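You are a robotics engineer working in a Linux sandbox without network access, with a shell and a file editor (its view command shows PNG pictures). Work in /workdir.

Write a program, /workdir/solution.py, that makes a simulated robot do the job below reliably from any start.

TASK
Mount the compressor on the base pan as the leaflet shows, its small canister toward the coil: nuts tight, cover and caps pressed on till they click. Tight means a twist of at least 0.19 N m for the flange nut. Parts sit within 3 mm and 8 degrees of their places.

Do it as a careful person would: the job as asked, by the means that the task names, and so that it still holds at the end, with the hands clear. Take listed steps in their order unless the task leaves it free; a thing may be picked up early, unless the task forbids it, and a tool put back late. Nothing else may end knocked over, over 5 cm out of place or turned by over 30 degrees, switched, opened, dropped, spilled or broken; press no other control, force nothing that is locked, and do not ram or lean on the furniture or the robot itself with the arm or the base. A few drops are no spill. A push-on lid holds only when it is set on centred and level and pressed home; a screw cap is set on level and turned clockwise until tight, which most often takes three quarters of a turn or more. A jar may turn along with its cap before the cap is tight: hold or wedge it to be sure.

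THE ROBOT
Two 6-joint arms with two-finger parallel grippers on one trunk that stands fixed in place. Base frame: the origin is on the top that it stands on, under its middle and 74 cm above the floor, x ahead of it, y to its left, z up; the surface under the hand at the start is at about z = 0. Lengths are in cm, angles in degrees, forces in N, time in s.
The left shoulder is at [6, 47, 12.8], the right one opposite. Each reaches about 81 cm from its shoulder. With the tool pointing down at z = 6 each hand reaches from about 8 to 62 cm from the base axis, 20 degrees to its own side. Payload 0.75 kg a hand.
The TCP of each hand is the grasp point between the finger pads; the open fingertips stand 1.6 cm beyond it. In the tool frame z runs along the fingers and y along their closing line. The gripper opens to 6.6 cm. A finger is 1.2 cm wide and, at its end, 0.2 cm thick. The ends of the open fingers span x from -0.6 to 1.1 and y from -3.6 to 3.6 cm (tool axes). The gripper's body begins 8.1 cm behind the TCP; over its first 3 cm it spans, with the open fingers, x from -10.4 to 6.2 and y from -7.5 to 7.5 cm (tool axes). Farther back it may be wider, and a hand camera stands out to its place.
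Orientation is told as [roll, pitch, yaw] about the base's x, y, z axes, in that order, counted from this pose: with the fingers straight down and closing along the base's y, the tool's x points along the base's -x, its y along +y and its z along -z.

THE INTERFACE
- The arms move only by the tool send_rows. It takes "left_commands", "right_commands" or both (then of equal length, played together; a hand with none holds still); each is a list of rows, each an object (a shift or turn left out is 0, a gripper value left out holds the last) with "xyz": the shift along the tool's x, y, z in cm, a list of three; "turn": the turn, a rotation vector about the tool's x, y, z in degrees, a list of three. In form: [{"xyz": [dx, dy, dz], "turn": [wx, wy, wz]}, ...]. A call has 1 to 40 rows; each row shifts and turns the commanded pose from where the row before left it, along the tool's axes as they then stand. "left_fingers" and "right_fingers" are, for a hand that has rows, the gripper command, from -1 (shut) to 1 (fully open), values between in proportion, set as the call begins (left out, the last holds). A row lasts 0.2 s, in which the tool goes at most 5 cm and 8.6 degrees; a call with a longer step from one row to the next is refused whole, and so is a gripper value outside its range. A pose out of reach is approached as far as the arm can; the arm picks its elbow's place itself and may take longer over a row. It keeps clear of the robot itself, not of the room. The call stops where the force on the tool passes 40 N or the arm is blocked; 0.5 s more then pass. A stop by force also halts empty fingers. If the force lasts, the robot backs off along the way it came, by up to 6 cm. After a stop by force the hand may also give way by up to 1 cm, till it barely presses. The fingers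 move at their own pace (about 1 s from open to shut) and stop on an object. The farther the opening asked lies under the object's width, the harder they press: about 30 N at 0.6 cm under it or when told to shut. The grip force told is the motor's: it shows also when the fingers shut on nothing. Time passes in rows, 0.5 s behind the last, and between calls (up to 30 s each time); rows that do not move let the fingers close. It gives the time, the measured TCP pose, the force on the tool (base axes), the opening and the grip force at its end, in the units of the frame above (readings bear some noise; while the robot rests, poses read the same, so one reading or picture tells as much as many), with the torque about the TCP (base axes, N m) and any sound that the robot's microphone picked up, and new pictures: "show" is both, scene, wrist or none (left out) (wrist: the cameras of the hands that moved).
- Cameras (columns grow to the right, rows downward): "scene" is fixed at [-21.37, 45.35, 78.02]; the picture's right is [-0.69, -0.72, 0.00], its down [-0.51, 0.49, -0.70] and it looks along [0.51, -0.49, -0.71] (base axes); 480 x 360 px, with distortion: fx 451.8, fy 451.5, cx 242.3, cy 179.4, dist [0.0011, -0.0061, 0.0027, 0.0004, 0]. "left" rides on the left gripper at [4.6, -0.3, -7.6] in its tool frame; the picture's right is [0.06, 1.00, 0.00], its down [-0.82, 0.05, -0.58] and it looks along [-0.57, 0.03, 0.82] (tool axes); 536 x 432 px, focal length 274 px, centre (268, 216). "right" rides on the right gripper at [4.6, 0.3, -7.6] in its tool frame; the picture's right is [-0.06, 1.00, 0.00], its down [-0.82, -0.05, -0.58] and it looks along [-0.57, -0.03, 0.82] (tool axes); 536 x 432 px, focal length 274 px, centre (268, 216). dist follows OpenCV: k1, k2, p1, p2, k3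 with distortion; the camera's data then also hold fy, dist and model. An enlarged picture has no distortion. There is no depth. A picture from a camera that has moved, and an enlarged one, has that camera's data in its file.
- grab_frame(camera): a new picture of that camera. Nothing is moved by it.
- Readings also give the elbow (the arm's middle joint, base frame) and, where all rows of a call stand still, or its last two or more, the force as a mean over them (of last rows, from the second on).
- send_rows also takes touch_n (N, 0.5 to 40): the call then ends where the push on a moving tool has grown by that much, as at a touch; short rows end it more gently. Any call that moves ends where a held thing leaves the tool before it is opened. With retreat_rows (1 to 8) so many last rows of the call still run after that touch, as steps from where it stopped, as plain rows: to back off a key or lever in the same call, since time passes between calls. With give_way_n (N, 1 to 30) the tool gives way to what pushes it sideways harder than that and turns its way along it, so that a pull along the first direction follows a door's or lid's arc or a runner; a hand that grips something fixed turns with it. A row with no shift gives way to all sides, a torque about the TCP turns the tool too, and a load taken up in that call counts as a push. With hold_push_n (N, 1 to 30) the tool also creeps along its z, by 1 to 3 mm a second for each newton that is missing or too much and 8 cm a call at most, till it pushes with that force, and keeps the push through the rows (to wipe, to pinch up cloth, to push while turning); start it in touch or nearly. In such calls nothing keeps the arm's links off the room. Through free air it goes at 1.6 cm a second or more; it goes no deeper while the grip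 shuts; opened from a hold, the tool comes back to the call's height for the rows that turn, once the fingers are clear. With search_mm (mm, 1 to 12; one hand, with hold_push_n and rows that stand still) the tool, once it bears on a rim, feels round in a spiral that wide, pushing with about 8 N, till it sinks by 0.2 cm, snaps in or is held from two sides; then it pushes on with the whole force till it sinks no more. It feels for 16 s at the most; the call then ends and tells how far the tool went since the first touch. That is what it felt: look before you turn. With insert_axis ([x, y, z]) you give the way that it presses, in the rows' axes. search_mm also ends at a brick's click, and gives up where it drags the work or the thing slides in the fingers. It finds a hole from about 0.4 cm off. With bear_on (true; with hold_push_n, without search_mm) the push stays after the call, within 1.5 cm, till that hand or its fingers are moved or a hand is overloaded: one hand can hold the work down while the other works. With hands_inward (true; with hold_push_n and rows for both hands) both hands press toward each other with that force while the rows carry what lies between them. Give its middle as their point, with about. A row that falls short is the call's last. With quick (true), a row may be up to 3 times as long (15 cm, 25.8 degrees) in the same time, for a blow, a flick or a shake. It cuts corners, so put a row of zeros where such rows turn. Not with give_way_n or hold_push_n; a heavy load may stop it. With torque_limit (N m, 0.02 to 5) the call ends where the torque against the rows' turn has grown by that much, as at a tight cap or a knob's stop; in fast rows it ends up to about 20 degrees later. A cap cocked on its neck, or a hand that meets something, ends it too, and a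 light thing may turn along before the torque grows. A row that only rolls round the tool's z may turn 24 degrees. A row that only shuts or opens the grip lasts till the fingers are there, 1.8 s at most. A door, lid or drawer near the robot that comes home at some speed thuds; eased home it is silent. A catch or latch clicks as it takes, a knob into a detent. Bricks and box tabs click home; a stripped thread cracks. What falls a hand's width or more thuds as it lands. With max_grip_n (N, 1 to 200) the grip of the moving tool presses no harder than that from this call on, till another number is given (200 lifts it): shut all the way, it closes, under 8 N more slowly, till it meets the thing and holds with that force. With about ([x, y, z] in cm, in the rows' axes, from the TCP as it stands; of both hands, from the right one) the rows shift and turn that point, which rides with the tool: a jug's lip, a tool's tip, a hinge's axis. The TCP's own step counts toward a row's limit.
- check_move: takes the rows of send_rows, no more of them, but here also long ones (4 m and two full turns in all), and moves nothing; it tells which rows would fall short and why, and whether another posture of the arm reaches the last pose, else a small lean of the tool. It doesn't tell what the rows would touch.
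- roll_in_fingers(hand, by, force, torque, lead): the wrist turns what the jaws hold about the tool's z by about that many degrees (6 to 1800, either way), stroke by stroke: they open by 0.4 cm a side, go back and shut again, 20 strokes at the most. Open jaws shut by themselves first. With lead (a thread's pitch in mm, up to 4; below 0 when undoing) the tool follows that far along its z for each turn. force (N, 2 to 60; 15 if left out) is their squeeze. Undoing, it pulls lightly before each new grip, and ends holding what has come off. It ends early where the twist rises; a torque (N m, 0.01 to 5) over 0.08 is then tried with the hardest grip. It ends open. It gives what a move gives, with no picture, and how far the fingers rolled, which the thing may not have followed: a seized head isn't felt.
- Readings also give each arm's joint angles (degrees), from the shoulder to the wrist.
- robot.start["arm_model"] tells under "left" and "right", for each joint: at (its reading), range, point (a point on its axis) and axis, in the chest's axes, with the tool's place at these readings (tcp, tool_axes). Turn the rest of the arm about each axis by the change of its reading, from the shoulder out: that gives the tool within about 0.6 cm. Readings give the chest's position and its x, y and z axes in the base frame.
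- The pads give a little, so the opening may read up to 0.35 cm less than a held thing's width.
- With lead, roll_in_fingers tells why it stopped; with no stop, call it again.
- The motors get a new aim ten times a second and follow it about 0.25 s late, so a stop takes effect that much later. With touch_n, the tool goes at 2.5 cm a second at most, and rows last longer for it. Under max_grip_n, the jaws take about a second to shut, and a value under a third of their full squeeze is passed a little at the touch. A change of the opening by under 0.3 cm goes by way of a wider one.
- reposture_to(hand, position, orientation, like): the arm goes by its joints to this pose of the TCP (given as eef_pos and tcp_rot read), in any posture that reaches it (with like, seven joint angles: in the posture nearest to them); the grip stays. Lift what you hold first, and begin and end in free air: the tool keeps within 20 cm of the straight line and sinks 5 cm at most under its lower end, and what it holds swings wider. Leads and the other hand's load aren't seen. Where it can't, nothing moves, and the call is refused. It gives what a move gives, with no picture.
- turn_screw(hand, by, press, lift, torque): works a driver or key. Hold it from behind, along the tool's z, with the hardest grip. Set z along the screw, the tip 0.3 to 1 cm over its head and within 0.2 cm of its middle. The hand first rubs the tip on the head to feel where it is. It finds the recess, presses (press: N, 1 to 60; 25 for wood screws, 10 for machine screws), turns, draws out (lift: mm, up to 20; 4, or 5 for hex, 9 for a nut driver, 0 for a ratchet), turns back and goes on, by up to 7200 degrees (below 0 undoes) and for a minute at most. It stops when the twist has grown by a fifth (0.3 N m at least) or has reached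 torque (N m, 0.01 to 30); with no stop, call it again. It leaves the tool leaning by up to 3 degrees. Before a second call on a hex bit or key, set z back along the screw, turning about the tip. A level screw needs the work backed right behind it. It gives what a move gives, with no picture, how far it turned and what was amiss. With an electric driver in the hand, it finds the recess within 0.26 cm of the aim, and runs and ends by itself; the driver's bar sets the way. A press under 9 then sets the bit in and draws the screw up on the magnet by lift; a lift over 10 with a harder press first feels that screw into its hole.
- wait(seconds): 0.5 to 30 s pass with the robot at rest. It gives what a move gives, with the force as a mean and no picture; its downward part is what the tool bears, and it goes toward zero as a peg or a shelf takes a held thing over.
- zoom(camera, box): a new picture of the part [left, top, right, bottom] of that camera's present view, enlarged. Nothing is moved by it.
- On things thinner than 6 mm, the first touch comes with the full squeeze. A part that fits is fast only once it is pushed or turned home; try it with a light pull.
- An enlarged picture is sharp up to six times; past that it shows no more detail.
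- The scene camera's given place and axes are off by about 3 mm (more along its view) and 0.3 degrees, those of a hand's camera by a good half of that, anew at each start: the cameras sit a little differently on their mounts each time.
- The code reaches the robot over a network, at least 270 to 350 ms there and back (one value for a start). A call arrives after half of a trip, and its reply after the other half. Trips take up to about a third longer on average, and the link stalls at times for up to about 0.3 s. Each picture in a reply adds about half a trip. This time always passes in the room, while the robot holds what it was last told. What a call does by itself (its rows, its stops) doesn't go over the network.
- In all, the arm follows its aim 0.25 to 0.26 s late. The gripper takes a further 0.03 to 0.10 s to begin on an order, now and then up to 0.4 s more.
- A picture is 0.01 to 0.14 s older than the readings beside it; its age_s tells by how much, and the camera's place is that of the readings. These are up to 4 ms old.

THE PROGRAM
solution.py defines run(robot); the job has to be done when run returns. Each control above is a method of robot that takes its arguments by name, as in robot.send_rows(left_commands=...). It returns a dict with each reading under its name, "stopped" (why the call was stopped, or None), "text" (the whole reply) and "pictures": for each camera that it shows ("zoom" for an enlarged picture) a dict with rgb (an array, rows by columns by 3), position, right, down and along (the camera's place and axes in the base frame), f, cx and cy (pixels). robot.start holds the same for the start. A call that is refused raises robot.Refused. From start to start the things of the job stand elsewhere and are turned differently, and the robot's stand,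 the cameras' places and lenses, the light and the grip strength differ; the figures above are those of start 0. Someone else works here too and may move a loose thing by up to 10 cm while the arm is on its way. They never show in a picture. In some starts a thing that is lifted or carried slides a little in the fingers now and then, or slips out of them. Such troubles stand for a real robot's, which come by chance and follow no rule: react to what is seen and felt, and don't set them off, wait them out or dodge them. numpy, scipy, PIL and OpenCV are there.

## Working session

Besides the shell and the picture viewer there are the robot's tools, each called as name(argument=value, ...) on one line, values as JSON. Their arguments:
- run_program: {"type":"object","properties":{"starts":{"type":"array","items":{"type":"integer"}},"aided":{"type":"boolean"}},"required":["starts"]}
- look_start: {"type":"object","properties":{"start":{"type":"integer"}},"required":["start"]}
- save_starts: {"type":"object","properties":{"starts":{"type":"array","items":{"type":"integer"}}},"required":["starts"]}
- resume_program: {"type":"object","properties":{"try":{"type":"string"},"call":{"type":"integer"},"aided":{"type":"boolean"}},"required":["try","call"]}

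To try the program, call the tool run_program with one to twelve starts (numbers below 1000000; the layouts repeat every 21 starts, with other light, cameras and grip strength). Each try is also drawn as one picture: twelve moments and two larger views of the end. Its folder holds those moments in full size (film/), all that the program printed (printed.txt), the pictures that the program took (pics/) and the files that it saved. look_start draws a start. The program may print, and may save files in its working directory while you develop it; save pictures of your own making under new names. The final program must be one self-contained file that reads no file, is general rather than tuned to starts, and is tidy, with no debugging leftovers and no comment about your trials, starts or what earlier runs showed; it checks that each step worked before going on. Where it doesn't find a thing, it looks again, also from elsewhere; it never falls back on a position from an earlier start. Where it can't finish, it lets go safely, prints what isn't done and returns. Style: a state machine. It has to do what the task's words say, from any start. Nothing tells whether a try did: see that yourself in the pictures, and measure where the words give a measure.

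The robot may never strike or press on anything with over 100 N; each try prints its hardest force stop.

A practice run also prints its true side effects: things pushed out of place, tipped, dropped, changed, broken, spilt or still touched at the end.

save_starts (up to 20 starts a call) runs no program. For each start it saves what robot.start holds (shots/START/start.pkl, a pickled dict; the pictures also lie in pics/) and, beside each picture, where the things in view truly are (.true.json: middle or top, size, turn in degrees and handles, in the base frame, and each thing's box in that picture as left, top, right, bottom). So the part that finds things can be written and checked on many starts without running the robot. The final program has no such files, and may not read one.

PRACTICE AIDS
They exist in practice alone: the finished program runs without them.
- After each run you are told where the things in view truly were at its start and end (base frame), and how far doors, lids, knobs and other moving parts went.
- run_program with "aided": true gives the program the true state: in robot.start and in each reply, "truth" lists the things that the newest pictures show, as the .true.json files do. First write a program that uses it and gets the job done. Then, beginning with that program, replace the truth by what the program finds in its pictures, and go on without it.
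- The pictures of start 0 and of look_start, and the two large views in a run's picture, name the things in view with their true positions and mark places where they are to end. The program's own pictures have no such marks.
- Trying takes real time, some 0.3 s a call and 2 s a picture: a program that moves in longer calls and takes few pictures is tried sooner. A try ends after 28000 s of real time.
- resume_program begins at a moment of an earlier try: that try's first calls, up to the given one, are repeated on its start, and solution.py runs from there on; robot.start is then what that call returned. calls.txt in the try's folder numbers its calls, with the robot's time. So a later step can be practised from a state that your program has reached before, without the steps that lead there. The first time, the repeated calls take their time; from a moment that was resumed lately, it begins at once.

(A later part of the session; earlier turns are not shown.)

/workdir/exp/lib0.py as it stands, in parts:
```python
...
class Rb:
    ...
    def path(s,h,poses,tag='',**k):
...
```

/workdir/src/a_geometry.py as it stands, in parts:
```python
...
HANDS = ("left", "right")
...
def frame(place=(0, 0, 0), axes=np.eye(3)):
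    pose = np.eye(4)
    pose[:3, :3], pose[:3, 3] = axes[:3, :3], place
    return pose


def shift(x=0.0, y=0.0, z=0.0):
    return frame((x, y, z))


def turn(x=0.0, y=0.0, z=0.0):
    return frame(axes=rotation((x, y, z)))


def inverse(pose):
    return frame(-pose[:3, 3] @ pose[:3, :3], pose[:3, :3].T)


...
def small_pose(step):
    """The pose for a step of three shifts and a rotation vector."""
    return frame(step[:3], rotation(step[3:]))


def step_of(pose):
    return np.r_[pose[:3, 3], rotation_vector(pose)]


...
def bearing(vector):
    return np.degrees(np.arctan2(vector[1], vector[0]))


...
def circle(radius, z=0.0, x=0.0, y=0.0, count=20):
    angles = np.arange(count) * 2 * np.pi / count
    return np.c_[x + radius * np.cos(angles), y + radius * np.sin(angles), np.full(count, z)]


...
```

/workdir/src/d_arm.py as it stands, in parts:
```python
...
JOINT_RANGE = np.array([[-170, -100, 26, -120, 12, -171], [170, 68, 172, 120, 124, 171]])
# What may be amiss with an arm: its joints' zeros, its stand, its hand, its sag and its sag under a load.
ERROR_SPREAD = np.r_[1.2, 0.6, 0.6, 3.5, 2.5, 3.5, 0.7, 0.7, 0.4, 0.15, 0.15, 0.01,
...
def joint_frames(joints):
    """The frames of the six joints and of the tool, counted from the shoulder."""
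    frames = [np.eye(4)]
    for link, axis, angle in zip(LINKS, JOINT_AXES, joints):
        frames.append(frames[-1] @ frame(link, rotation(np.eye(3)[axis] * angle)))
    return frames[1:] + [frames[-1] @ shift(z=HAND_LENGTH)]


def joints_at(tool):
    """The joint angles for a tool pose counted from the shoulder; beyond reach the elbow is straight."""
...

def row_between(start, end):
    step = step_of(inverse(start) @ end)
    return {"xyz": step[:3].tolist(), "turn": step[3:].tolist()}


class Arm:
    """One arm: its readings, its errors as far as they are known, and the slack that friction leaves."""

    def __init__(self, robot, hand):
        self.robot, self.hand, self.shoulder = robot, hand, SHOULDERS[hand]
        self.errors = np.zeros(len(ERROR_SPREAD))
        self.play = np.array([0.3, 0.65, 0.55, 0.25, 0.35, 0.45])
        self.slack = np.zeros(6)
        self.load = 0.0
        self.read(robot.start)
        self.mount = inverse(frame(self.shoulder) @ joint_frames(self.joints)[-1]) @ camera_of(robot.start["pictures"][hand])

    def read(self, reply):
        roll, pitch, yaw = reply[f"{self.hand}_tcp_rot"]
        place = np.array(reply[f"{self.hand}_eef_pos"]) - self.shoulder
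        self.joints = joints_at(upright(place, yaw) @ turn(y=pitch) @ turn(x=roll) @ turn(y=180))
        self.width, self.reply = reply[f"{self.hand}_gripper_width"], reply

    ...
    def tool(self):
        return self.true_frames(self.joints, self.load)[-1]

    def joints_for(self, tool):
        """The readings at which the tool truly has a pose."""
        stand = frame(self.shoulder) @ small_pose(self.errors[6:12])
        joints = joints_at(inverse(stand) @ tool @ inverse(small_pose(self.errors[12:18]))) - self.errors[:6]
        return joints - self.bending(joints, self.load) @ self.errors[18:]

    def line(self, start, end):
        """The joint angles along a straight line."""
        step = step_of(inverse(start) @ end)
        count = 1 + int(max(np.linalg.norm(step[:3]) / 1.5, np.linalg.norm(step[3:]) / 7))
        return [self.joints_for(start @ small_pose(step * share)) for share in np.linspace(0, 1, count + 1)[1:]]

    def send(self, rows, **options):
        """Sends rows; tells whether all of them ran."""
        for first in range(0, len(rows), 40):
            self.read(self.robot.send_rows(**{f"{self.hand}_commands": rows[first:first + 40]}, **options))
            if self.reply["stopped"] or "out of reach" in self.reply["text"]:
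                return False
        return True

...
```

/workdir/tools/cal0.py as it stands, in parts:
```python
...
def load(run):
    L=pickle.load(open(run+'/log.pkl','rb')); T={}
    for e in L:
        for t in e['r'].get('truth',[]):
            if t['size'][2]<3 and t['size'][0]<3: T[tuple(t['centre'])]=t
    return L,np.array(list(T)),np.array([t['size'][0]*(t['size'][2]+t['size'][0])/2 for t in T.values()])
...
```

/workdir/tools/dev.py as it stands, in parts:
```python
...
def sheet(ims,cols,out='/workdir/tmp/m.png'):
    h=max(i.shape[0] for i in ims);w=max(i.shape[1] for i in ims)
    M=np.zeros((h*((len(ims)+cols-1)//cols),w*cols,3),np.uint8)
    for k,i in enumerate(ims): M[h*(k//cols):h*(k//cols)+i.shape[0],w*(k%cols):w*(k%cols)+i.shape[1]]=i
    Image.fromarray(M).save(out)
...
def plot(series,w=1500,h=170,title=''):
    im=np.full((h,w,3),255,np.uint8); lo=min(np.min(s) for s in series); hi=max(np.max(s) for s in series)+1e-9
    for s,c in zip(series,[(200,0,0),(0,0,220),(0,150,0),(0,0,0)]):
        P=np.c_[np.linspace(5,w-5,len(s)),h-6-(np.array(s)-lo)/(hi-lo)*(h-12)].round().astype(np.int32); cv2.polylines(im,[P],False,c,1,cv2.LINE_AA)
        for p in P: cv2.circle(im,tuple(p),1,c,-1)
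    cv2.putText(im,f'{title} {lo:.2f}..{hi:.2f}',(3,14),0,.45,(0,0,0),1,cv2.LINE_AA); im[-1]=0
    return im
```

View /workdir/tmp/m.png

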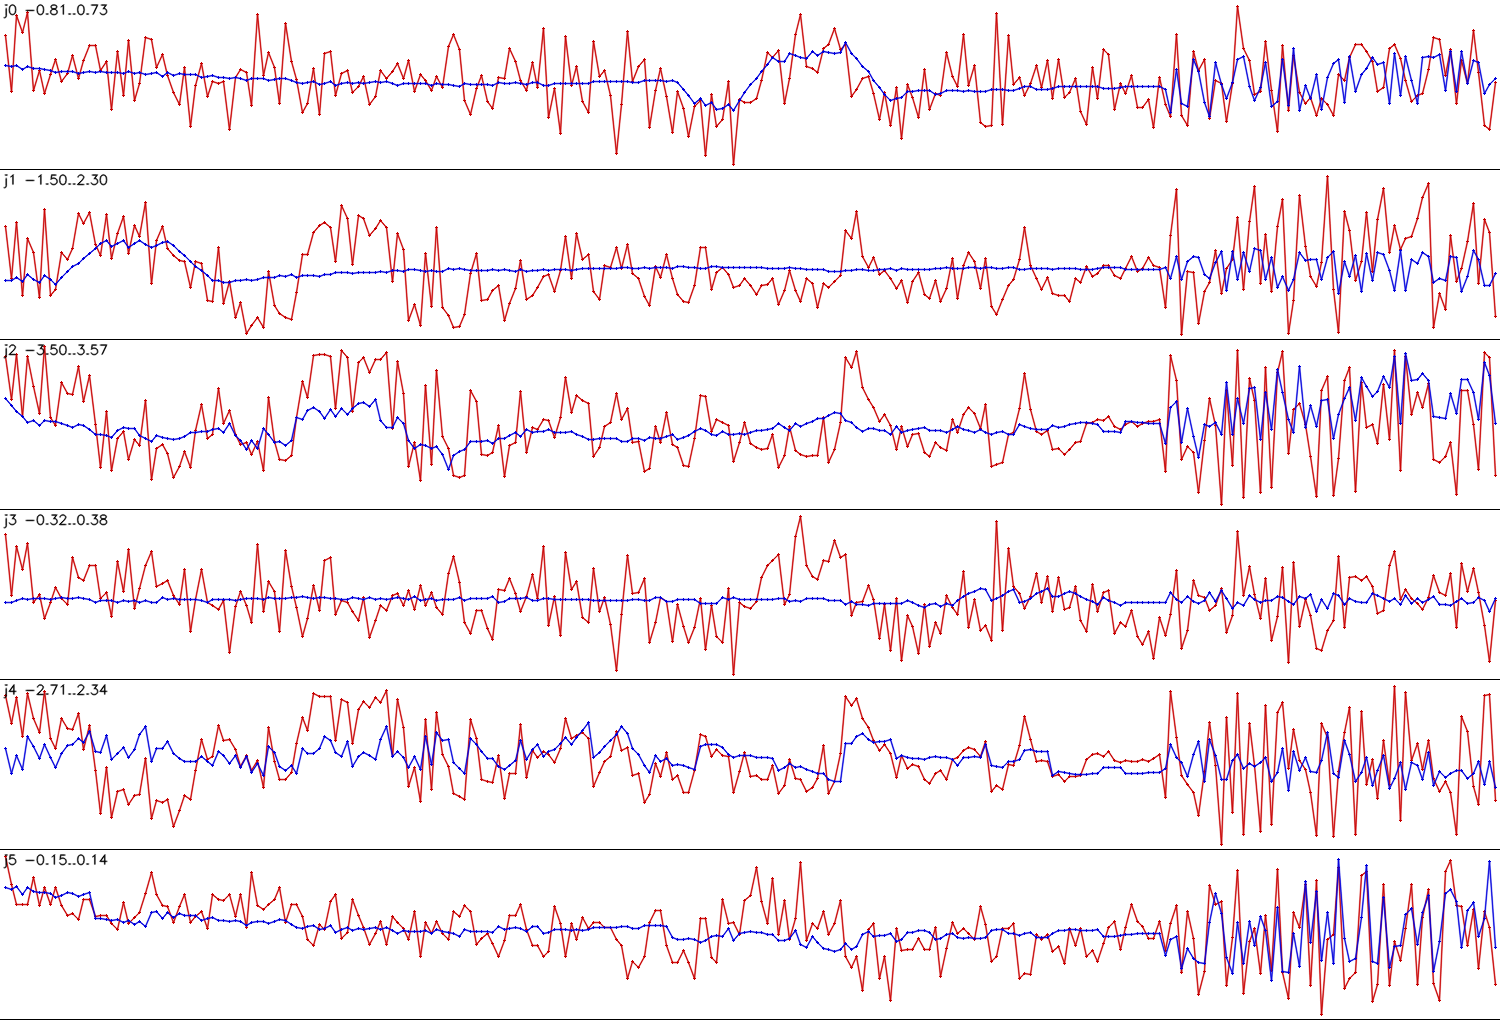

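```bash
cd /workdir && cat > exp/e7.py <<'EOF'
import pickle
def run(robot):
    rng=np.random.default_rng(0); log=[]
    try:
        h='left'; a=Arm(robot,h); C=[frame(joint_frames(a.joints)[-1][:3,3])@turn(y=180)]
        def go(P,tag,**k):
            P=[C[0]]+P
            a.send([row_between(*p) for p in zip(P,P[1:])],**k); C[0]=P[-1]
            log.append(dict(tag=tag,cmd=joints_at(P[-1]),q=a.joints,force=a.reply[h+'_force'],text=a.reply['text'],t=a.reply['time_s']))
        T=frame(np.array([29,5,16])-a.shoulder)@turn(y=180); q=joints_at(T); go([joint_frames(x)[-1] for x in np.linspace(joints_at(C[0]),q,13)[1:]],'go')
        for k in range(25): go([T],'zero')
        for k in range(25): go([shift(z=.01*(k%2))@T],'tiny')
        up=lambda zs,B=T:[shift(z=z)@B for z in zs]
        for k in range(20): go(up([1,2,2,1.5,1,.5,0]),'rep')
        for k in range(20): go(up([1,2,2]+list(np.linspace(1.8,0,15))),'slow')
        for k in range(25): go(up([1,2,2]+list(np.linspace(1.8,0,15)),shift(*rng.normal(0,.2,3))@T),'slowshift')
        for k in range(25): go(up([1,2,2,1.5,1,.5,0],shift(*rng.normal(0,.2,3))@T),'repshift')
        for k in range(25):
            q=joints_at(shift(*rng.normal(0,.2,3))@T)
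            go([joint_frames(q+np.array([.5,.9,.5,.3,.4,.5])*(-1)**i*(1-i/11))[-1] for i in range(12)],'dither')
        go(up([1,2,2,1.5,1,.5,0]),'x')
        for k in range(40): go(up([-.05*k]),'creep')
    finally: pickle.dump(log,open('log.pkl','wb'))
EOF
cat src/a_geometry.py src/d_arm.py exp/e7.py > solution.py
cat > tmp/t.py <<'EOF'
exec(open('/workdir/tools/dims.py').read())
L=pickle.load(open(sys.argv[1]+'/log.pkl','rb'))
C=np.array([e['cmd'] for e in L]); Q=np.array([e['q'] for e in L]); tag=np.array([e['tag'] for e in L])
P=np.array([joint_frames(q)[-1][:3,3] for q in Q]); Pc=np.array([joint_frames(q)[-1][:3,3] for q in C])
for t in dict.fromkeys(tag): print(t,(P-Pc)[tag==t].mean(0),(P-Pc)[tag==t].std(0),(Q-C)[tag==t].std(0))
sheet([plot([(Q-C)[:,j]],title=f'j{j}',h=110) for j in range(6)]+[plot([(P-Pc)[:,j]],title='xyz'[j],h=110) for j in range(3)],1)
EOF
```

```text
(no output)
```

run_program(starts=[0], aided=true)

```text
start 0: the program ran to its end; ended at 487 s after 207 calls; force stops 0; side effects: none; picture: runs/011_start0/film.png
truly, at the start (base frame, cm): compressor middle [38.5, 27.5, 6.4], turned 152.0 degrees; rubber grommet middle [27.0, -42.8, 0.8], turned 110.0 degrees; rubber grommet middle [17.5, -2.9, 0.8], turned -34.0 degrees; rubber grommet middle [18.1, -37.2, 0.8], turned -156.0 degrees; overload protector middle [5.7, 9.2, 0.7], turned -12.0 degrees; flange nut middle [31.7, -24.2, 0.5], turned -59.0 degrees; flange nut middle [47.3, -3.6, 0.5], turned -6.0 degrees; terminal cover middle [16.1, 5.2, 1.2], turned 95.0 degrees; red pipe cap middle [22.9, 19.3, 0.8], turned -128.0 degrees; blue pipe cap middle [23.7, 32.9, 0.8], turned 119.0 degrees; nut driver middle [33.0, -39.0, 9.3], turned -90.0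 degrees; base pan middle [31.0, 0.0, 3.9], turned -90.0 degrees
truly, at the end (base frame, cm): compressor middle [38.5, 27.5, 6.4], turned 152.0 degrees; rubber grommet middle [27.0, -42.8, 0.8], turned 110.0 degrees; rubber grommet middle [17.5, -2.9, 0.8], turned -34.0 degrees; rubber grommet middle [18.1, -37.2, 0.8], turned -156.0 degrees; overload protector middle [5.7, 9.2, 0.7], turned -12.0 degrees; flange nut middle [31.7, -24.2, 0.5], turned -59.0 degrees; flange nut middle [47.3, -3.6, 0.5], turned -6.0 degrees; terminal cover middle [16.1, 5.2, 1.2], turned 95.0 degrees; red pipe cap middle [22.9, 19.3, 0.8], turned -128.0 degrees; blue pipe cap middle [23.7, 32.9, 0.8], turned 119.0 degrees; base pan middle [31.0, 0.0, 3.9], turned -90.0 degrees; nut driver middle [33.0, -39.0, 9.3], turned -90.0 degrees; leaflet middle [63.0, -9.7, 13.3], turned -82.0 degrees
```

```bash
cd /workdir && python3 tmp/t.py runs/011_start0
```

```text
go [-0.17  0.48 -0.44] [0. 0. 0.] [0. 0. 0. 0. 0. 0.]
zero [-0.067  0.25  -0.466] [0.02  0.059 0.023] [0.022 0.062 0.138 0.035 0.056 0.024]
tiny [-0.079  0.162 -0.512] [0.022 0.009 0.02 ] [0.016 0.019 0.044 0.039 0.034 0.055]
rep [-0.074  0.054 -0.317] [0.012 0.023 0.062] [0.022 0.027 0.109 0.032 0.075 0.024]
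slow [-0.104  0.065 -0.527] [0.017 0.021 0.126] [0.021 0.032 0.216 0.037 0.186 0.052]
slowshift [-0.104  0.042 -1.03 ] [0.156 0.078 0.311] [0.204 0.303 0.253 0.032 0.282 0.205]
repshift [-0.087  0.057 -1.239] [0.155 0.093 0.318] [0.213 0.392 0.117 0.027 0.072 0.21 ]
dither [-0.172  0.249 -1.734] [0.101 0.101 0.22 ] [0.123 0.312 0.318 0.065 0.217 0.132]
x [ 0.    0.23 -1.51] [0. 0. 0.] [0. 0. 0. 0. 0. 0.]
creep [-0.067  0.228 -1.361] [0.03  0.029 0.112] [0.042 0.079 0.109 0.032 0.064 0.034]
```

View /workdir/tmp/m.png

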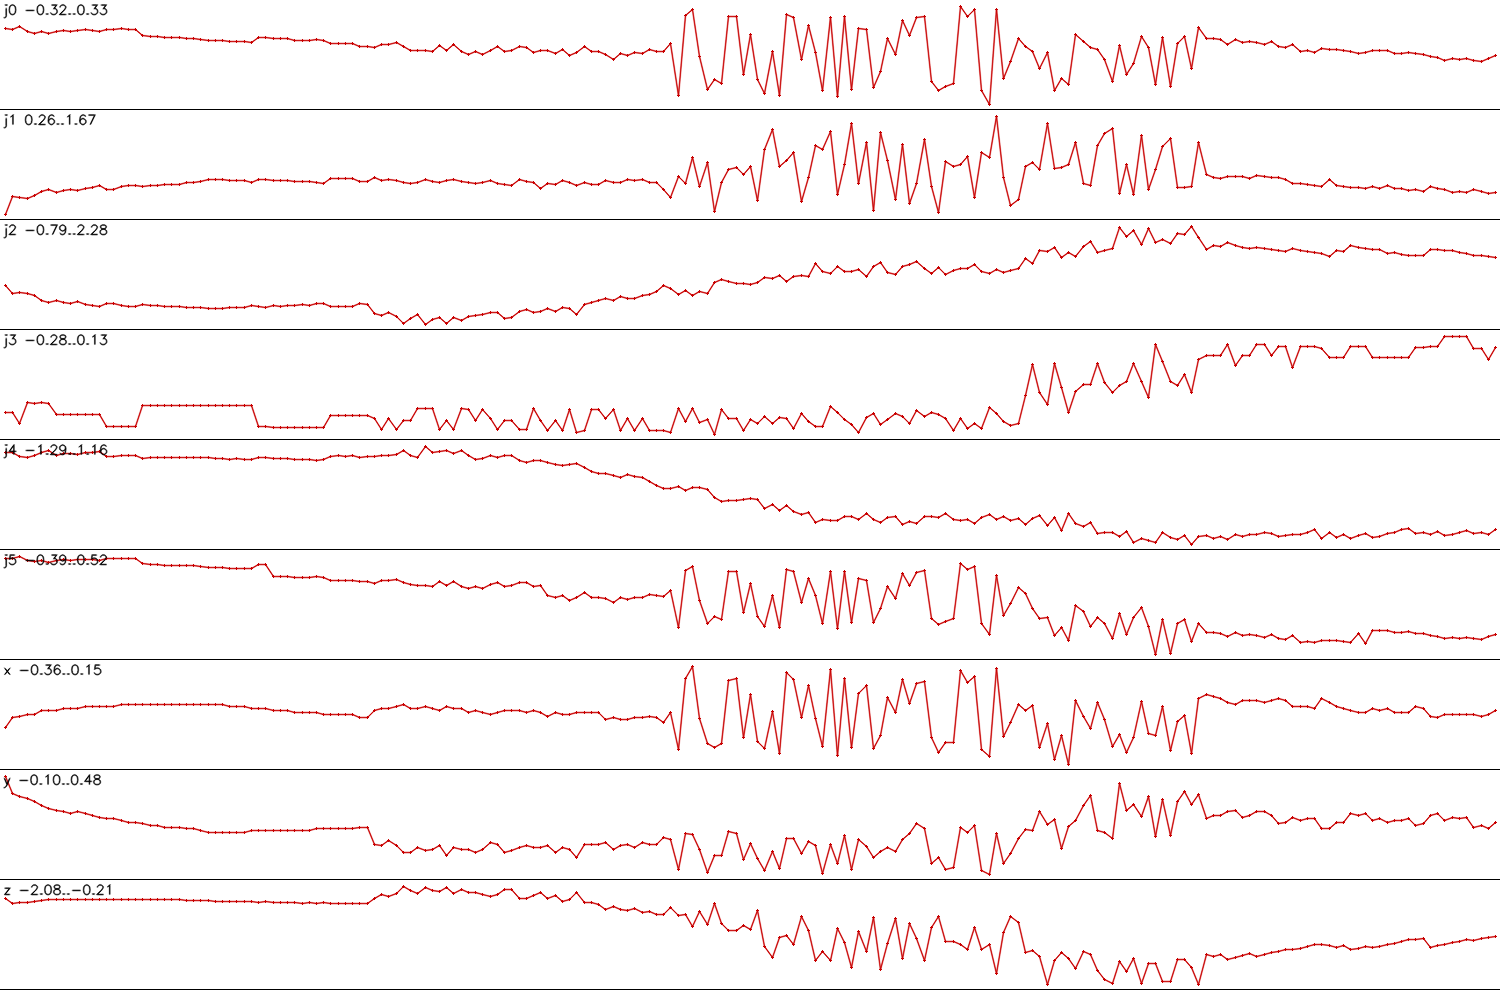

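```bash
cd /workdir && python3 - <<'EOF'
s=open('src/d_arm.py').read()
a=s.index('def row_between'); b=s.index('class Arm')
s=s[:a]+'''def rows_through(poses):
    """Rows that lead from the first pose through the others, in the figures that the robot keeps."""
    rows, reached = [], poses[0]
    for pose in poses[1:]:
        step = step_of(inverse(reached) @ pose)
        rows.append({"xyz": step[:3].round(2).tolist(), "turn": step[3:].round(1).tolist()})
        reached = reached @ small_pose(rows[-1]["xyz"] + rows[-1]["turn"])
    return rows


'''+s[b:]
s=s.replace("        self.play = np.array([0.3, 0.65, 0.55, 0.25, 0.35, 0.45])\n","")
s=s.replace("# What may be amiss","# How far each joint's command must lead before friction lets it move.\nPLAY = np.array([0.27, 0.55, 0.2, 0.1, 0.12, 0.4])\n# What may be amiss")
a=s.index('    def send(')
s=s[:a]+'''    def send(self, poses, **options):
        """Leads the command through poses, of which the first is its present one; tells whether all rows ran."""
        rows = rows_through(poses)
        for first in range(0, len(rows), 40):
            self.read(self.robot.send_rows(**{f"{self.hand}_commands": rows[first:first + 40]}, **options))
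            if self.reply["stopped"] or "out of reach" in self.reply["text"]:
                self.slack = np.zeros(6)
                return False
        self.slack = np.clip(joints_at(poses[-1]) - self.joints, -PLAY, PLAY)
        return True

    def follow(self, path, pace=3.0, **options):
        """Goes through joint angles at so many cm a row."""
        commands, lead = [self.joints + self.slack], self.slack
        for before, after in zip([self.joints] + path, path):
            lead = np.clip(lead + after - before, -PLAY, PLAY)
            step = step_of(inverse(joint_frames(commands[-1])[-1]) @ joint_frames(after + lead)[-1])
            count = 1 + int(max(np.linalg.norm(step[:3]) / pace, np.linalg.norm(step[3:]) / 8.2))
            commands += list(np.linspace(commands[-1], after + lead, count + 1)[1:])
        return self.send([joint_frames(command)[-1] for command in commands], **options)

    def glide(self, way, pace=0.5, **options):
        """Shifts the tool without turning it, with the further shift that takes up the joints' play."""
        start, command = joint_frames(self.joints)[-1][:3, 3], joint_frames(self.joints + self.slack)[-1]
        count = 1 + int(np.linalg.norm(way) / pace)
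        poses, joints = [command], self.joints
        for goal in np.linspace(start, start + way, count + 1)[1:]:
            for _ in range(12):
                aim = joints_at(command)
                reached = np.clip(joints, aim - PLAY, aim + PLAY)
                command = frame(0.8 * (goal - joint_frames(reached)[-1][:3, 3])) @ command
            poses, joints = poses + [command], reached
        return self.send(poses, **options)

'''
open('src/d_arm.py','w').write(s)
EOF
cat > exp/e5.py <<'EOF'
import pickle
def run(robot):
    rng=np.random.default_rng(0); log=[]
    try:
        for h,places in [('right',[(27,-2,8),(26,-40,26)]),('left',[(28,25,20),(29,0,14)])]:
            a=Arm(robot,h)
            for p in places:
                T=frame(p)@turn(y=180)
                a.follow(a.line(a.tool,frame((*a.tool[:2,3],26))@turn(y=180)))
                a.follow(a.line(a.tool,frame((*p[:2],26))@turn(y=180)))
                a.follow(a.line(a.tool,T)); print(step_of(inverse(T)@a.tool).round(2))
                for k in range(14):
                    G=shift(*rng.normal(0,1,3))@T if k%2==0 else shift(z=-.6)@G
                    for it in range(4):
                        a.glide(G[:3,3]-a.tool[:3,3])
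                        log.append(dict(h=h,p=p,k=k,it=it,err=a.tool[:3,3]-G[:3,3],q=a.joints,slack=a.slack))
    finally: pickle.dump(log,open('log.pkl','wb'))
EOF
cat src/a_geometry.py src/d_arm.py exp/e5.py > solution.py
cat > tmp/t.py <<'EOF'
exec(open('/workdir/tools/dims.py').read())
np.set_printoptions(formatter={'float':lambda x:f'{x:4.2f}'})
for f in sorted(glob.glob('runs/012*/log.pkl')):
    L=pickle.load(open(f,'rb'))
    for p in sorted({e['p'] for e in L}):
      for k in(0,1): print(f[5:15],p,k,*[np.sqrt(np.mean([e['err']**2 for e in L if e['p']==p and e['it']==it and e['k']%2==k],0)) for it in range(4)])
EOF
```

```text
(no output)
```

run_program(starts=[0,1], aided=true)

```text
start 0: the program ran to its end; ended at 304 s after 236 calls; force stops 0; side effects: none; picture: runs/012_start0/film.png
truly, at the start (base frame, cm): compressor middle [38.5, 27.5, 6.4], turned 152.0 degrees; rubber grommet middle [27.0, -42.8, 0.8], turned 110.0 degrees; rubber grommet middle [17.5, -2.9, 0.8], turned -34.0 degrees; rubber grommet middle [18.1, -37.2, 0.8], turned -156.0 degrees; overload protector middle [5.7, 9.2, 0.7], turned -12.0 degrees; flange nut middle [31.7, -24.2, 0.5], turned -59.0 degrees; flange nut middle [47.3, -3.6, 0.5], turned -6.0 degrees; terminal cover middle [16.1, 5.2, 1.2], turned 95.0 degrees; red pipe cap middle [22.9, 19.3, 0.8], turned -128.0 degrees; blue pipe cap middle [23.7, 32.9, 0.8], turned 119.0 degrees; nut driver middle [33.0, -39.0, 9.3], turned -90.0 degrees; base pan middle [31.0, 0.0, 3.9], turned -90.0 degrees
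truly, at the end (base frame, cm): compressor middle [32.0, 25.6, 6.4], turned 151.0 degrees; rubber grommet middle [27.0, -42.8, 0.8], turned 110.0 degrees; rubber grommet middle [17.5, -2.9, 0.8], turned -34.0 degrees; rubber grommet middle [18.1, -37.2, 0.8], turned -156.0 degrees; overload protector middle [5.7, 9.2, 0.7], turned -12.0 degrees; flange nut middle [31.7, -24.2, 0.5], turned -59.0 degrees; flange nut middle [47.3, -3.6, 0.5], turned -6.0 degrees; terminal cover middle [16.1, 5.2, 1.2], turned 95.0 degrees; red pipe cap middle [22.9, 19.3, 0.8], turned -128.0 degrees; base pan middle [31.0, 0.0, 3.9], turned -90.0 degrees; nut driver middle [33.0, -39.0, 9.3], turned -90.0 degrees; leaflet middle [63.0, -9.7, 13.3], turned -82.0 degrees
[ 0.06  0.18  0.41  0.8  -0.2  -0.3 ]
[ 0.23 -0.23  0.25 -0.3   0.6   0.1 ]
[-0.27 -0.23 -0.35  0.1  -0.4   0.  ]
[ 0.1  -0.21 -0.14  0.3  -0.5  -0.5 ]

start 1: the program ran to its end; ended at 305 s after 236 calls; force stops 0; side effects: none; picture: runs/012_start1/film.png
truly, at the start (base frame, cm): compressor middle [29.8, 25.1, 6.4], turned -49.0 degrees; rubber grommet middle [30.0, -28.4, 0.8], turned 36.0 degrees; rubber grommet middle [8.8, -3.0, 0.8], turned -43.0 degrees; rubber grommet middle [16.6, -24.7, 0.8], turned -34.0 degrees; overload protector middle [36.2, 38.0, 0.7], turned -98.0 degrees; flange nut middle [14.6, -15.2, 0.5], turned -160.0 degrees; flange nut middle [13.8, -33.0, 0.5], turned 160.0 degrees; flange nut middle [37.9, -21.7, 0.5], turned 175.0 degrees; terminal cover middle [45.6, 28.0, 1.2], turned 99.0 degrees; red pipe cap middle [47.2, 10.7, 0.8], turned -160.0 degrees; blue pipe cap middle [44.8, 36.4, 0.8], turned -168.0 degrees; base pan middle [31.0, 0.0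, 3.9], turned -90.0 degrees; leaflet middle [64.1, -7.9, 13.3], turned -84.0 degrees; nut driver middle [33.0, -39.0, 9.3], turned -90.0 degrees
truly, at the end (base frame, cm): compressor middle [29.8, 25.1, 6.4], turned -49.0 degrees; rubber grommet middle [30.0, -28.4, 0.8], turned 36.0 degrees; rubber grommet middle [8.8, -3.0, 0.8], turned -43.0 degrees; rubber grommet middle [16.6, -24.7, 0.8], turned -34.0 degrees; overload protector middle [36.2, 38.0, 0.7], turned -98.0 degrees; flange nut middle [14.6, -15.2, 0.5], turned -160.0 degrees; flange nut middle [13.8, -33.0, 0.5], turned 160.0 degrees; flange nut middle [37.9, -21.7, 0.5], turned 175.0 degrees; terminal cover middle [45.6, 28.0, 1.2], turned 99.0 degrees; red pipe cap middle [47.2, 10.7, 0.8], turned -160.0 degrees; blue pipe cap middle [44.8, 36.4, 0.8], turned -168.0 degrees; base pan middle [31.0, 0.0, 3.9], turned -90.0 degrees; nut driver middle [33.0, -39.0, 9.3], turned -90.0 degrees; leaflet middle [64.1, -7.9, 13.3], turned -84.0 degrees
[ 0.21 -0.14 -0.36 -0.5  -0.    0.2 ]
[ 0.03 -0.22  0.17 -0.2   0.3   0.  ]
[ 0.19 -0.05 -0.28  0.2   0.1   0.1 ]
[-0.01 -0.14  0.29 -0.   -0.3  -0.2 ]
```

```bash
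cd /workdir && python3 tmp/t.py
```

```text
012_start0 (26, -40, 26) 0 [0.15 0.05 0.24] [0.04 0.05 0.03] [0.03 0.06 0.03] [0.03 0.05 0.07]
012_start0 (26, -40, 26) 1 [0.11 0.04 0.28] [0.08 0.04 0.11] [0.01 0.04 0.06] [0.03 0.04 0.07]
012_start0 (27, -2, 8) 0 [0.18 0.17 0.46] [0.06 0.14 0.19] [0.04 0.07 0.08] [0.06 0.07 0.09]
012_start0 (27, -2, 8) 1 [0.12 0.21 0.30] [0.03 0.05 0.05] [0.04 0.06 0.05] [0.04 0.06 0.12]
012_start0 (28, 25, 20) 0 [0.13 0.13 0.26] [0.07 0.08 0.13] [0.03 0.04 0.11] [0.03 0.02 0.06]
012_start0 (28, 25, 20) 1 [0.18 0.18 0.35] [0.05 0.05 0.04] [0.03 0.03 0.07] [0.05 0.05 0.07]
012_start0 (29, 0, 14) 0 [0.09 0.20 0.34] [0.12 0.04 0.19] [0.08 0.05 0.09] [0.04 0.06 0.10]
012_start0 (29, 0, 14) 1 [0.06 0.13 0.20] [0.04 0.04 0.11] [0.05 0.06 0.18] [0.05 0.07 0.15]
012_start1 (26, -40, 26) 0 [0.13 0.07 0.28] [0.06 0.05 0.10] [0.03 0.05 0.06] [0.04 0.03 0.09]
012_start1 (26, -40, 26) 1 [0.10 0.05 0.27] [0.05 0.07 0.08] [0.04 0.03 0.05] [0.05 0.02 0.06]
012_start1 (27, -2, 8) 0 [0.10 0.16 0.34] [0.08 0.12 0.15] [0.06 0.04 0.07] [0.05 0.06 0.08]
012_start1 (27, -2, 8) 1 [0.10 0.17 0.23] [0.05 0.06 0.05] [0.04 0.08 0.06] [0.04 0.07 0.09]
012_start1 (28, 25, 20) 0 [0.20 0.12 0.33] [0.07 0.07 0.07] [0.09 0.04 0.06] [0.09 0.05 0.06]
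012_start1 (28, 25, 20) 1 [0.21 0.15 0.35] [0.06 0.06 0.09] [0.04 0.03 0.07] [0.05 0.05 0.07]
012_start1 (29, 0, 14) 0 [0.08 0.11 0.35] [0.11 0.11 0.28] [0.07 0.11 0.14] [0.07 0.05 0.15]
012_start1 (29, 0, 14) 1 [0.10 0.15 0.29] [0.06 0.05 0.17] [0.04 0.09 0.15] [0.05 0.08 0.12]
```

```bash
cd /workdir && sed -n 4,7p runs/012_start0/calls.txt | cut -c1-400; cat > tmp/t.py <<'EOF'
exec(open('/workdir/tools/dims.py').read())
np.set_printoptions(formatter={'float':lambda x:f'{x:5.2f}'})
class A(Arm):
    def __init__(s): pass
    def send(s,P): s.d=joints_at(P[-1])-joints_at(P[0])
ims=[]; SEQ=[]
for f in sorted(glob.glob('runs/012*/log.pkl')):
    L=pickle.load(open(f,'rb'))
    for p in sorted({e['p'] for e in L}):
        E=[e for e in L if e['p']==p]; D=[np.zeros(6)]
        for e in E[:-1]:
            a=A(); a.joints=e['q']; a.slack=e['slack']; a.glide(-e['err']); D.append(a.d)
        C=np.cumsum(D,0); Q=np.array([e['q'] for e in E])-E[0]['q']; SEQ.append((f[5:15],p,C,Q))
pickle.dump(SEQ,open('tmp/seq.pkl','wb'))
for n,p,C,Q in SEQ:
    row=[]
    for j in (0,1,2,4):
        im=np.full((190,380,3),255,np.uint8); x=np.diff(Q[:,j]); y=(C-Q)[1:,j]; y=y-np.median(y)
        im[95]=200; im[:,190]=200; im[95-40]=230; im[95+40]=230; im[-1]=0; im[:,-1]=0
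        for a,b in zip(x,y): cv2.circle(im,(int(190+np.clip(a,-1.8,1.8)*100),int(95-b*80)),2,(200,0,0),-1)
        cv2.putText(im,f'{n} {p} j{j}',(3,14),0,.4,(0,0,0),1); ims.append(im)
sheet(ims,4)
EOF
python3 tmp/t.py
```

```text
4 13.6 s send_rows
5 15.1 s send_rows
6 16.1 s send_rows
7 17.1 s send_rows
```

View /workdir/tmp/m.png

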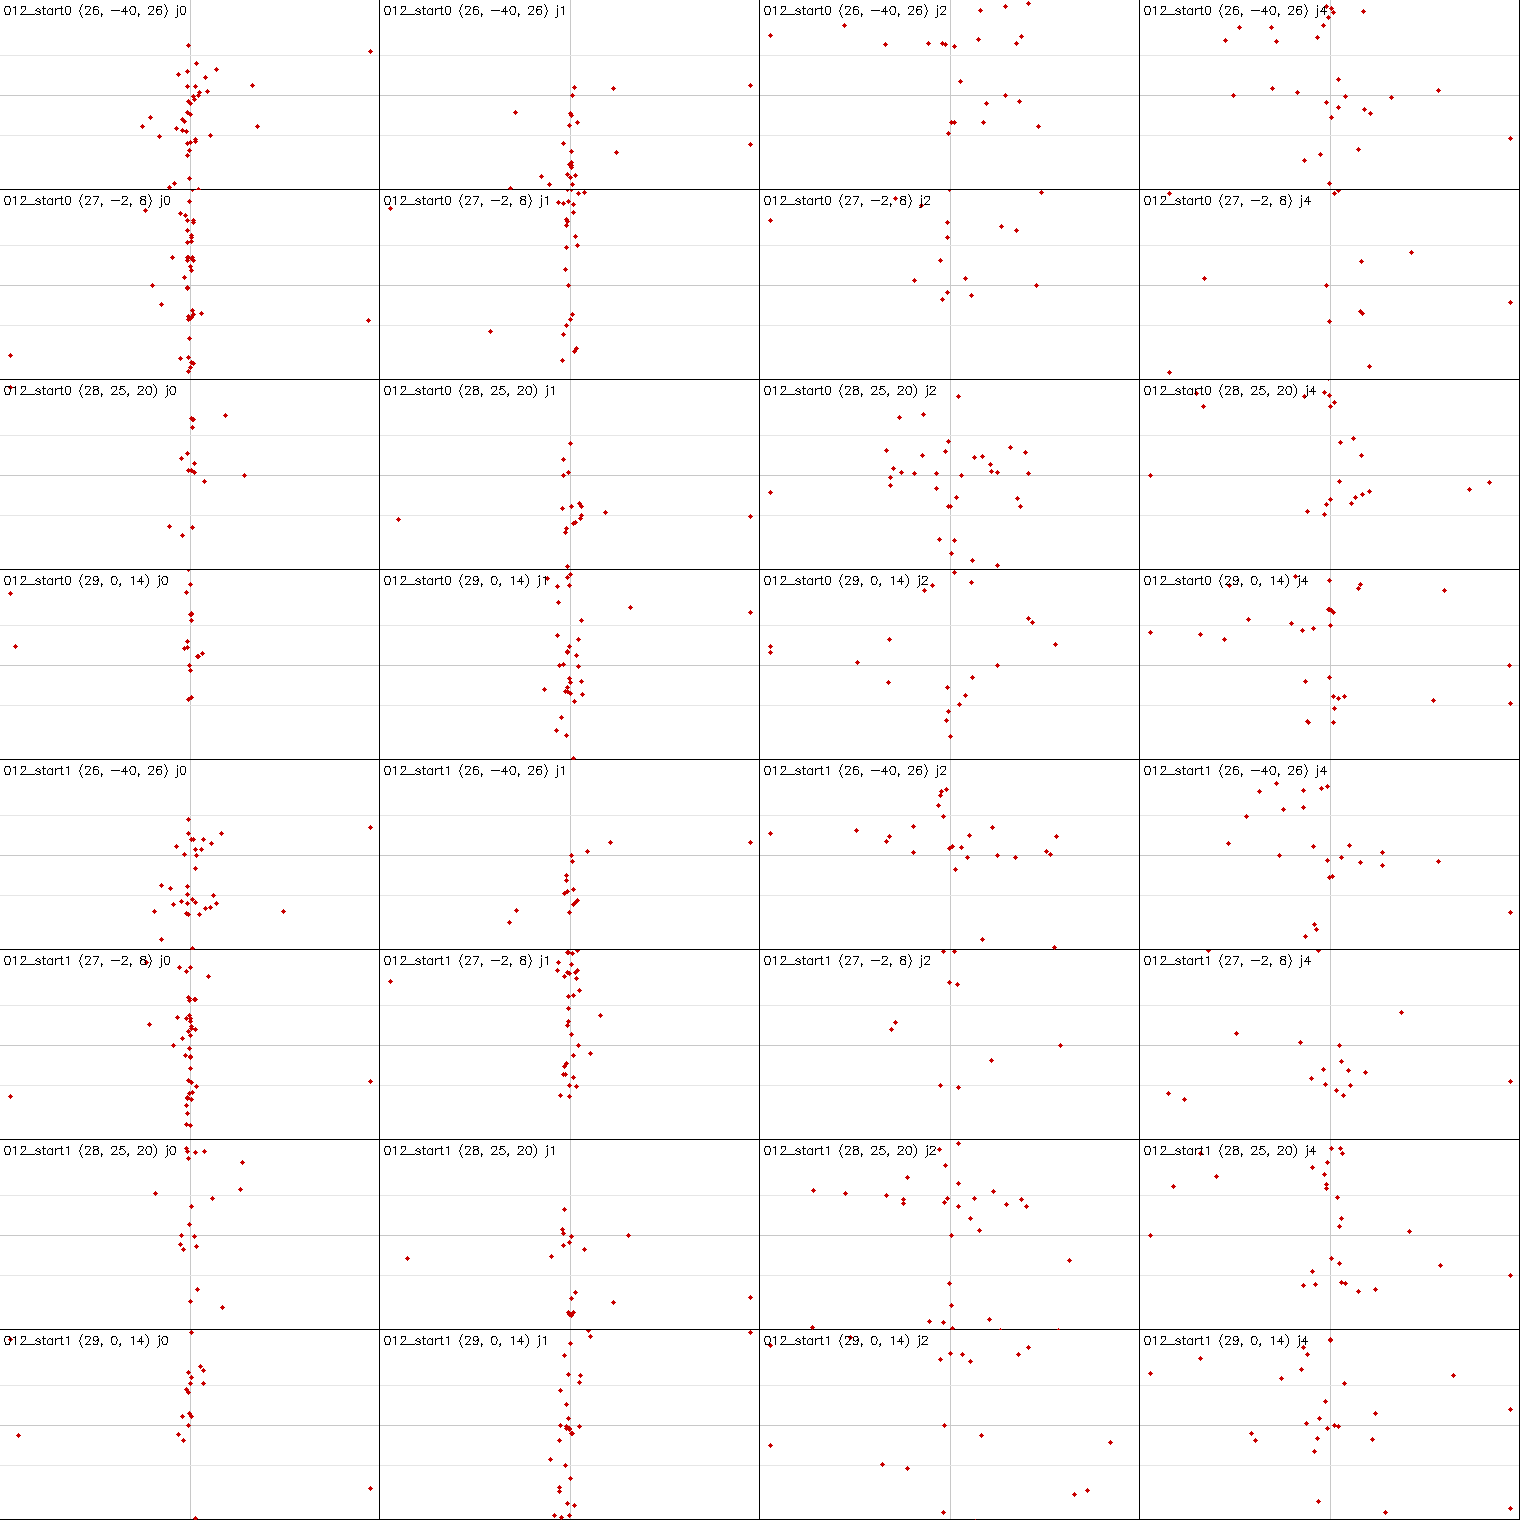

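```bash
cd /workdir && python3 - <<'EOF'
s=open('tmp/t.py').read()
s=s.replace("for e in E[:-1]:","for e,n in zip(E,E[1:]):").replace("a.glide(-e['err'])","a.glide(joint_frames(n['q'])[-1][:3,3]-n['err']-joint_frames(e['q'])[-1][:3,3])").replace("for n,p,C,Q in SEQ:","for n,p,C,Q in SEQ[1::2]:")
open('tmp/t.py','w').write(s)
EOF
python3 tmp/t.py
```

```text
(no output)
```

View /workdir/tmp/m.png

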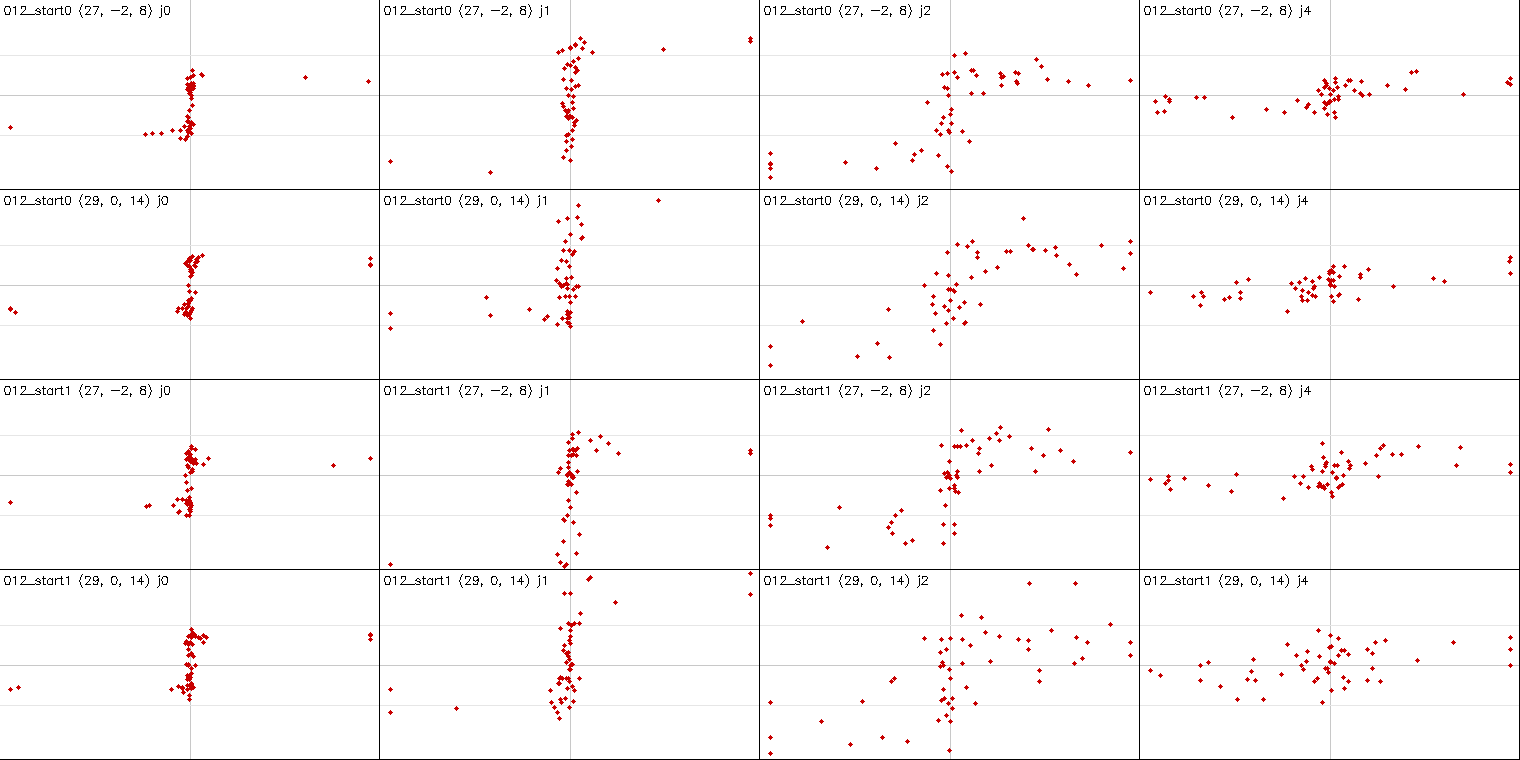

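```bash
cd /workdir && cat > tmp/t2.py <<'EOF'
import pickle,numpy as np
SEQ=pickle.load(open('tmp/seq.pkl','rb'))
def cost(C,Q,j,p,c):
    s=0;E=[]
    for dc,dq in zip(np.diff(C[:,j]),np.diff(Q[:,j])):
        a=s+dc; pred=a-np.clip(a,-p,p)*(1-c); E.append(pred-dq); s=np.clip(a-dq,-p,p)
    return np.sqrt(np.mean(np.square(E[3:])))
for j in (0,1,2,4,5):
    print(j,[tuple(float(round(v,2)) for v in min((cost(C,Q,j,p,0),p) for p in np.arange(0,1.2,.02))) for n,_,C,Q in SEQ],np.round(min((np.mean([cost(C,Q,j,p,c) for n,_,C,Q in SEQ]),p,c) for p in np.arange(0,1.2,.03) for c in(0,.05,.1,.15)),3))
EOF
python3 tmp/t2.py
```

```text
0 [(0.11, 0.5), (0.03, 0.34), (0.06, 0.32), (0.04, 0.32), (0.11, 0.38), (0.05, 0.32), (0.09, 0.38), (0.04, 0.34)] [0.067 0.36  0.05 ]
1 [(0.05, 0.3), (0.08, 0.76), (0.07, 0.54), (0.16, 0.78), (0.09, 0.36), (0.12, 0.84), (0.07, 0.52), (0.11, 0.74)] [0.13 0.63 0.05]
2 [(0.11, 0.5), (0.14, 0.6), (0.11, 0.58), (0.24, 0.54), (0.11, 0.56), (0.16, 0.5), (0.13, 0.62), (0.29, 0.44)] [0.161 0.6   0.1  ]
4 [(0.07, 0.16), (0.11, 0.18), (0.09, 0.16), (0.13, 0.14), (0.1, 0.16), (0.1, 0.16), (0.11, 0.14), (0.17, 0.18)] [0.107 0.18  0.15 ]
5 [(0.12, 0.42), (0.04, 0.34), (0.07, 0.32), (0.05, 0.32), (0.13, 0.32), (0.07, 0.28), (0.11, 0.36), (0.05, 0.32)] [0.079 0.39  0.1  ]
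```

```bash
cd /workdir && python3 - <<'EOF'
s=open('src/d_arm.py').read()
s=s.replace("# How far each joint's command must lead before friction lets it move.\nPLAY = np.array([0.27, 0.55, 0.2, 0.1, 0.12, 0.4])\n","")
s=s.replace('''def rows_through''','''def play_at(joints):
    """How far each joint's command must lead before friction lets the joint move."""
    return np.array([0.33, 0.05 + 0.0142 * np.hypot(*joint_frames(joints)[-1][:2, 3]), 0.52, 0.1, 0.16, 0.32])


def rows_through''')
s=s.replace("        self.slack = np.clip(joints_at(poses[-1]) - self.joints, -PLAY, PLAY)","        play = play_at(self.joints)\n        self.slack = np.clip(joints_at(poses[-1]) - self.joints, -play, play)")
s=s.replace("commands, lead = [self.joints + self.slack], self.slack","commands, lead, play = [self.joints + self.slack], self.slack, play_at(path[-1])")
s=s.replace("poses, joints = [command], self.joints\n","poses, joints, play = [command], self.joints, play_at(self.joints)\n").replace("PLAY","play")
open('src/d_arm.py','w').write(s)
EOF
cat > exp/e8.py <<'EOF'
import pickle
OUTLOOKS=[(30,42,10,0),(33,40,170,15),(22,20,-70,5),(16,10,-15,15),(38,14,-150,25)]
def outlook(a,x,y,view,lean,z=30):
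    side=np.sign(a.shoulder[1]); p=np.array([x,y*side,z]); out=np.radians(bearing(p-a.shoulder))
    return frame(p)@turn(lean*np.sin(out),-lean*np.cos(out))@turn(z=view*side)@turn(y=180)
def run(robot):
    log=[]; A={h:Arm(robot,h) for h in HANDS}
    try:
        for a in A.values(): a.follow([a.joints-[0,8,0,0,0,0],a.joints_for(outlook(a,28,48,0,0))])
        for a in A.values():
            for o in OUTLOOKS:
                a.follow([np.clip(a.joints_for(outlook(a,*o)),*JOINT_RANGE)]); r=robot.grab_frame(camera=a.hand)
                log.append(dict(h=a.hand,q=a.joints,r=r,reply=a.reply))
            a.follow([a.joints_for(outlook(a,28,48,0,0))])
    finally: pickle.dump(log,open('log.pkl','wb'))
EOF
cat src/a_geometry.py src/d_arm.py exp/e8.py > solution.py
cat > tmp/t.py <<'EOF'
exec(open('solution.py').read())
class R: pass
r=R(); r.start=pickle.load(open(f'shots/0/start.pkl','rb'))
for h in HANDS:
    a=Arm(r,h)
    for o in OUTLOOKS+[(28,48,0,0)]: print(a.joints_for(outlook(a,*o)).round())
EOF
python3 tmp/t.py
```

```text
[-12. -20.  97.   0. 103. -22.]
[-15. -24. 101.  -0.  88. 175.]
[-59. -11.  88.  -0.  98.  11.]
[-75.  -4.  82.   0.  87. -60.]
[-46.   4.  75.  -0.  76. 104.]
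[  3. -25. 100.  -0. 104.   3.]
[ 12. -20.  97.  -0. 103.  22.]
[  15.  -24.  101.    0.   88. -175.]
[ 59. -11.  88.   0.  98. -11.]
[75. -4. 82. -0. 87. 60.]
[  46.    4.   75.    0.   76. -104.]
[ -3. -25. 100.   0. 104.  -3.]
```

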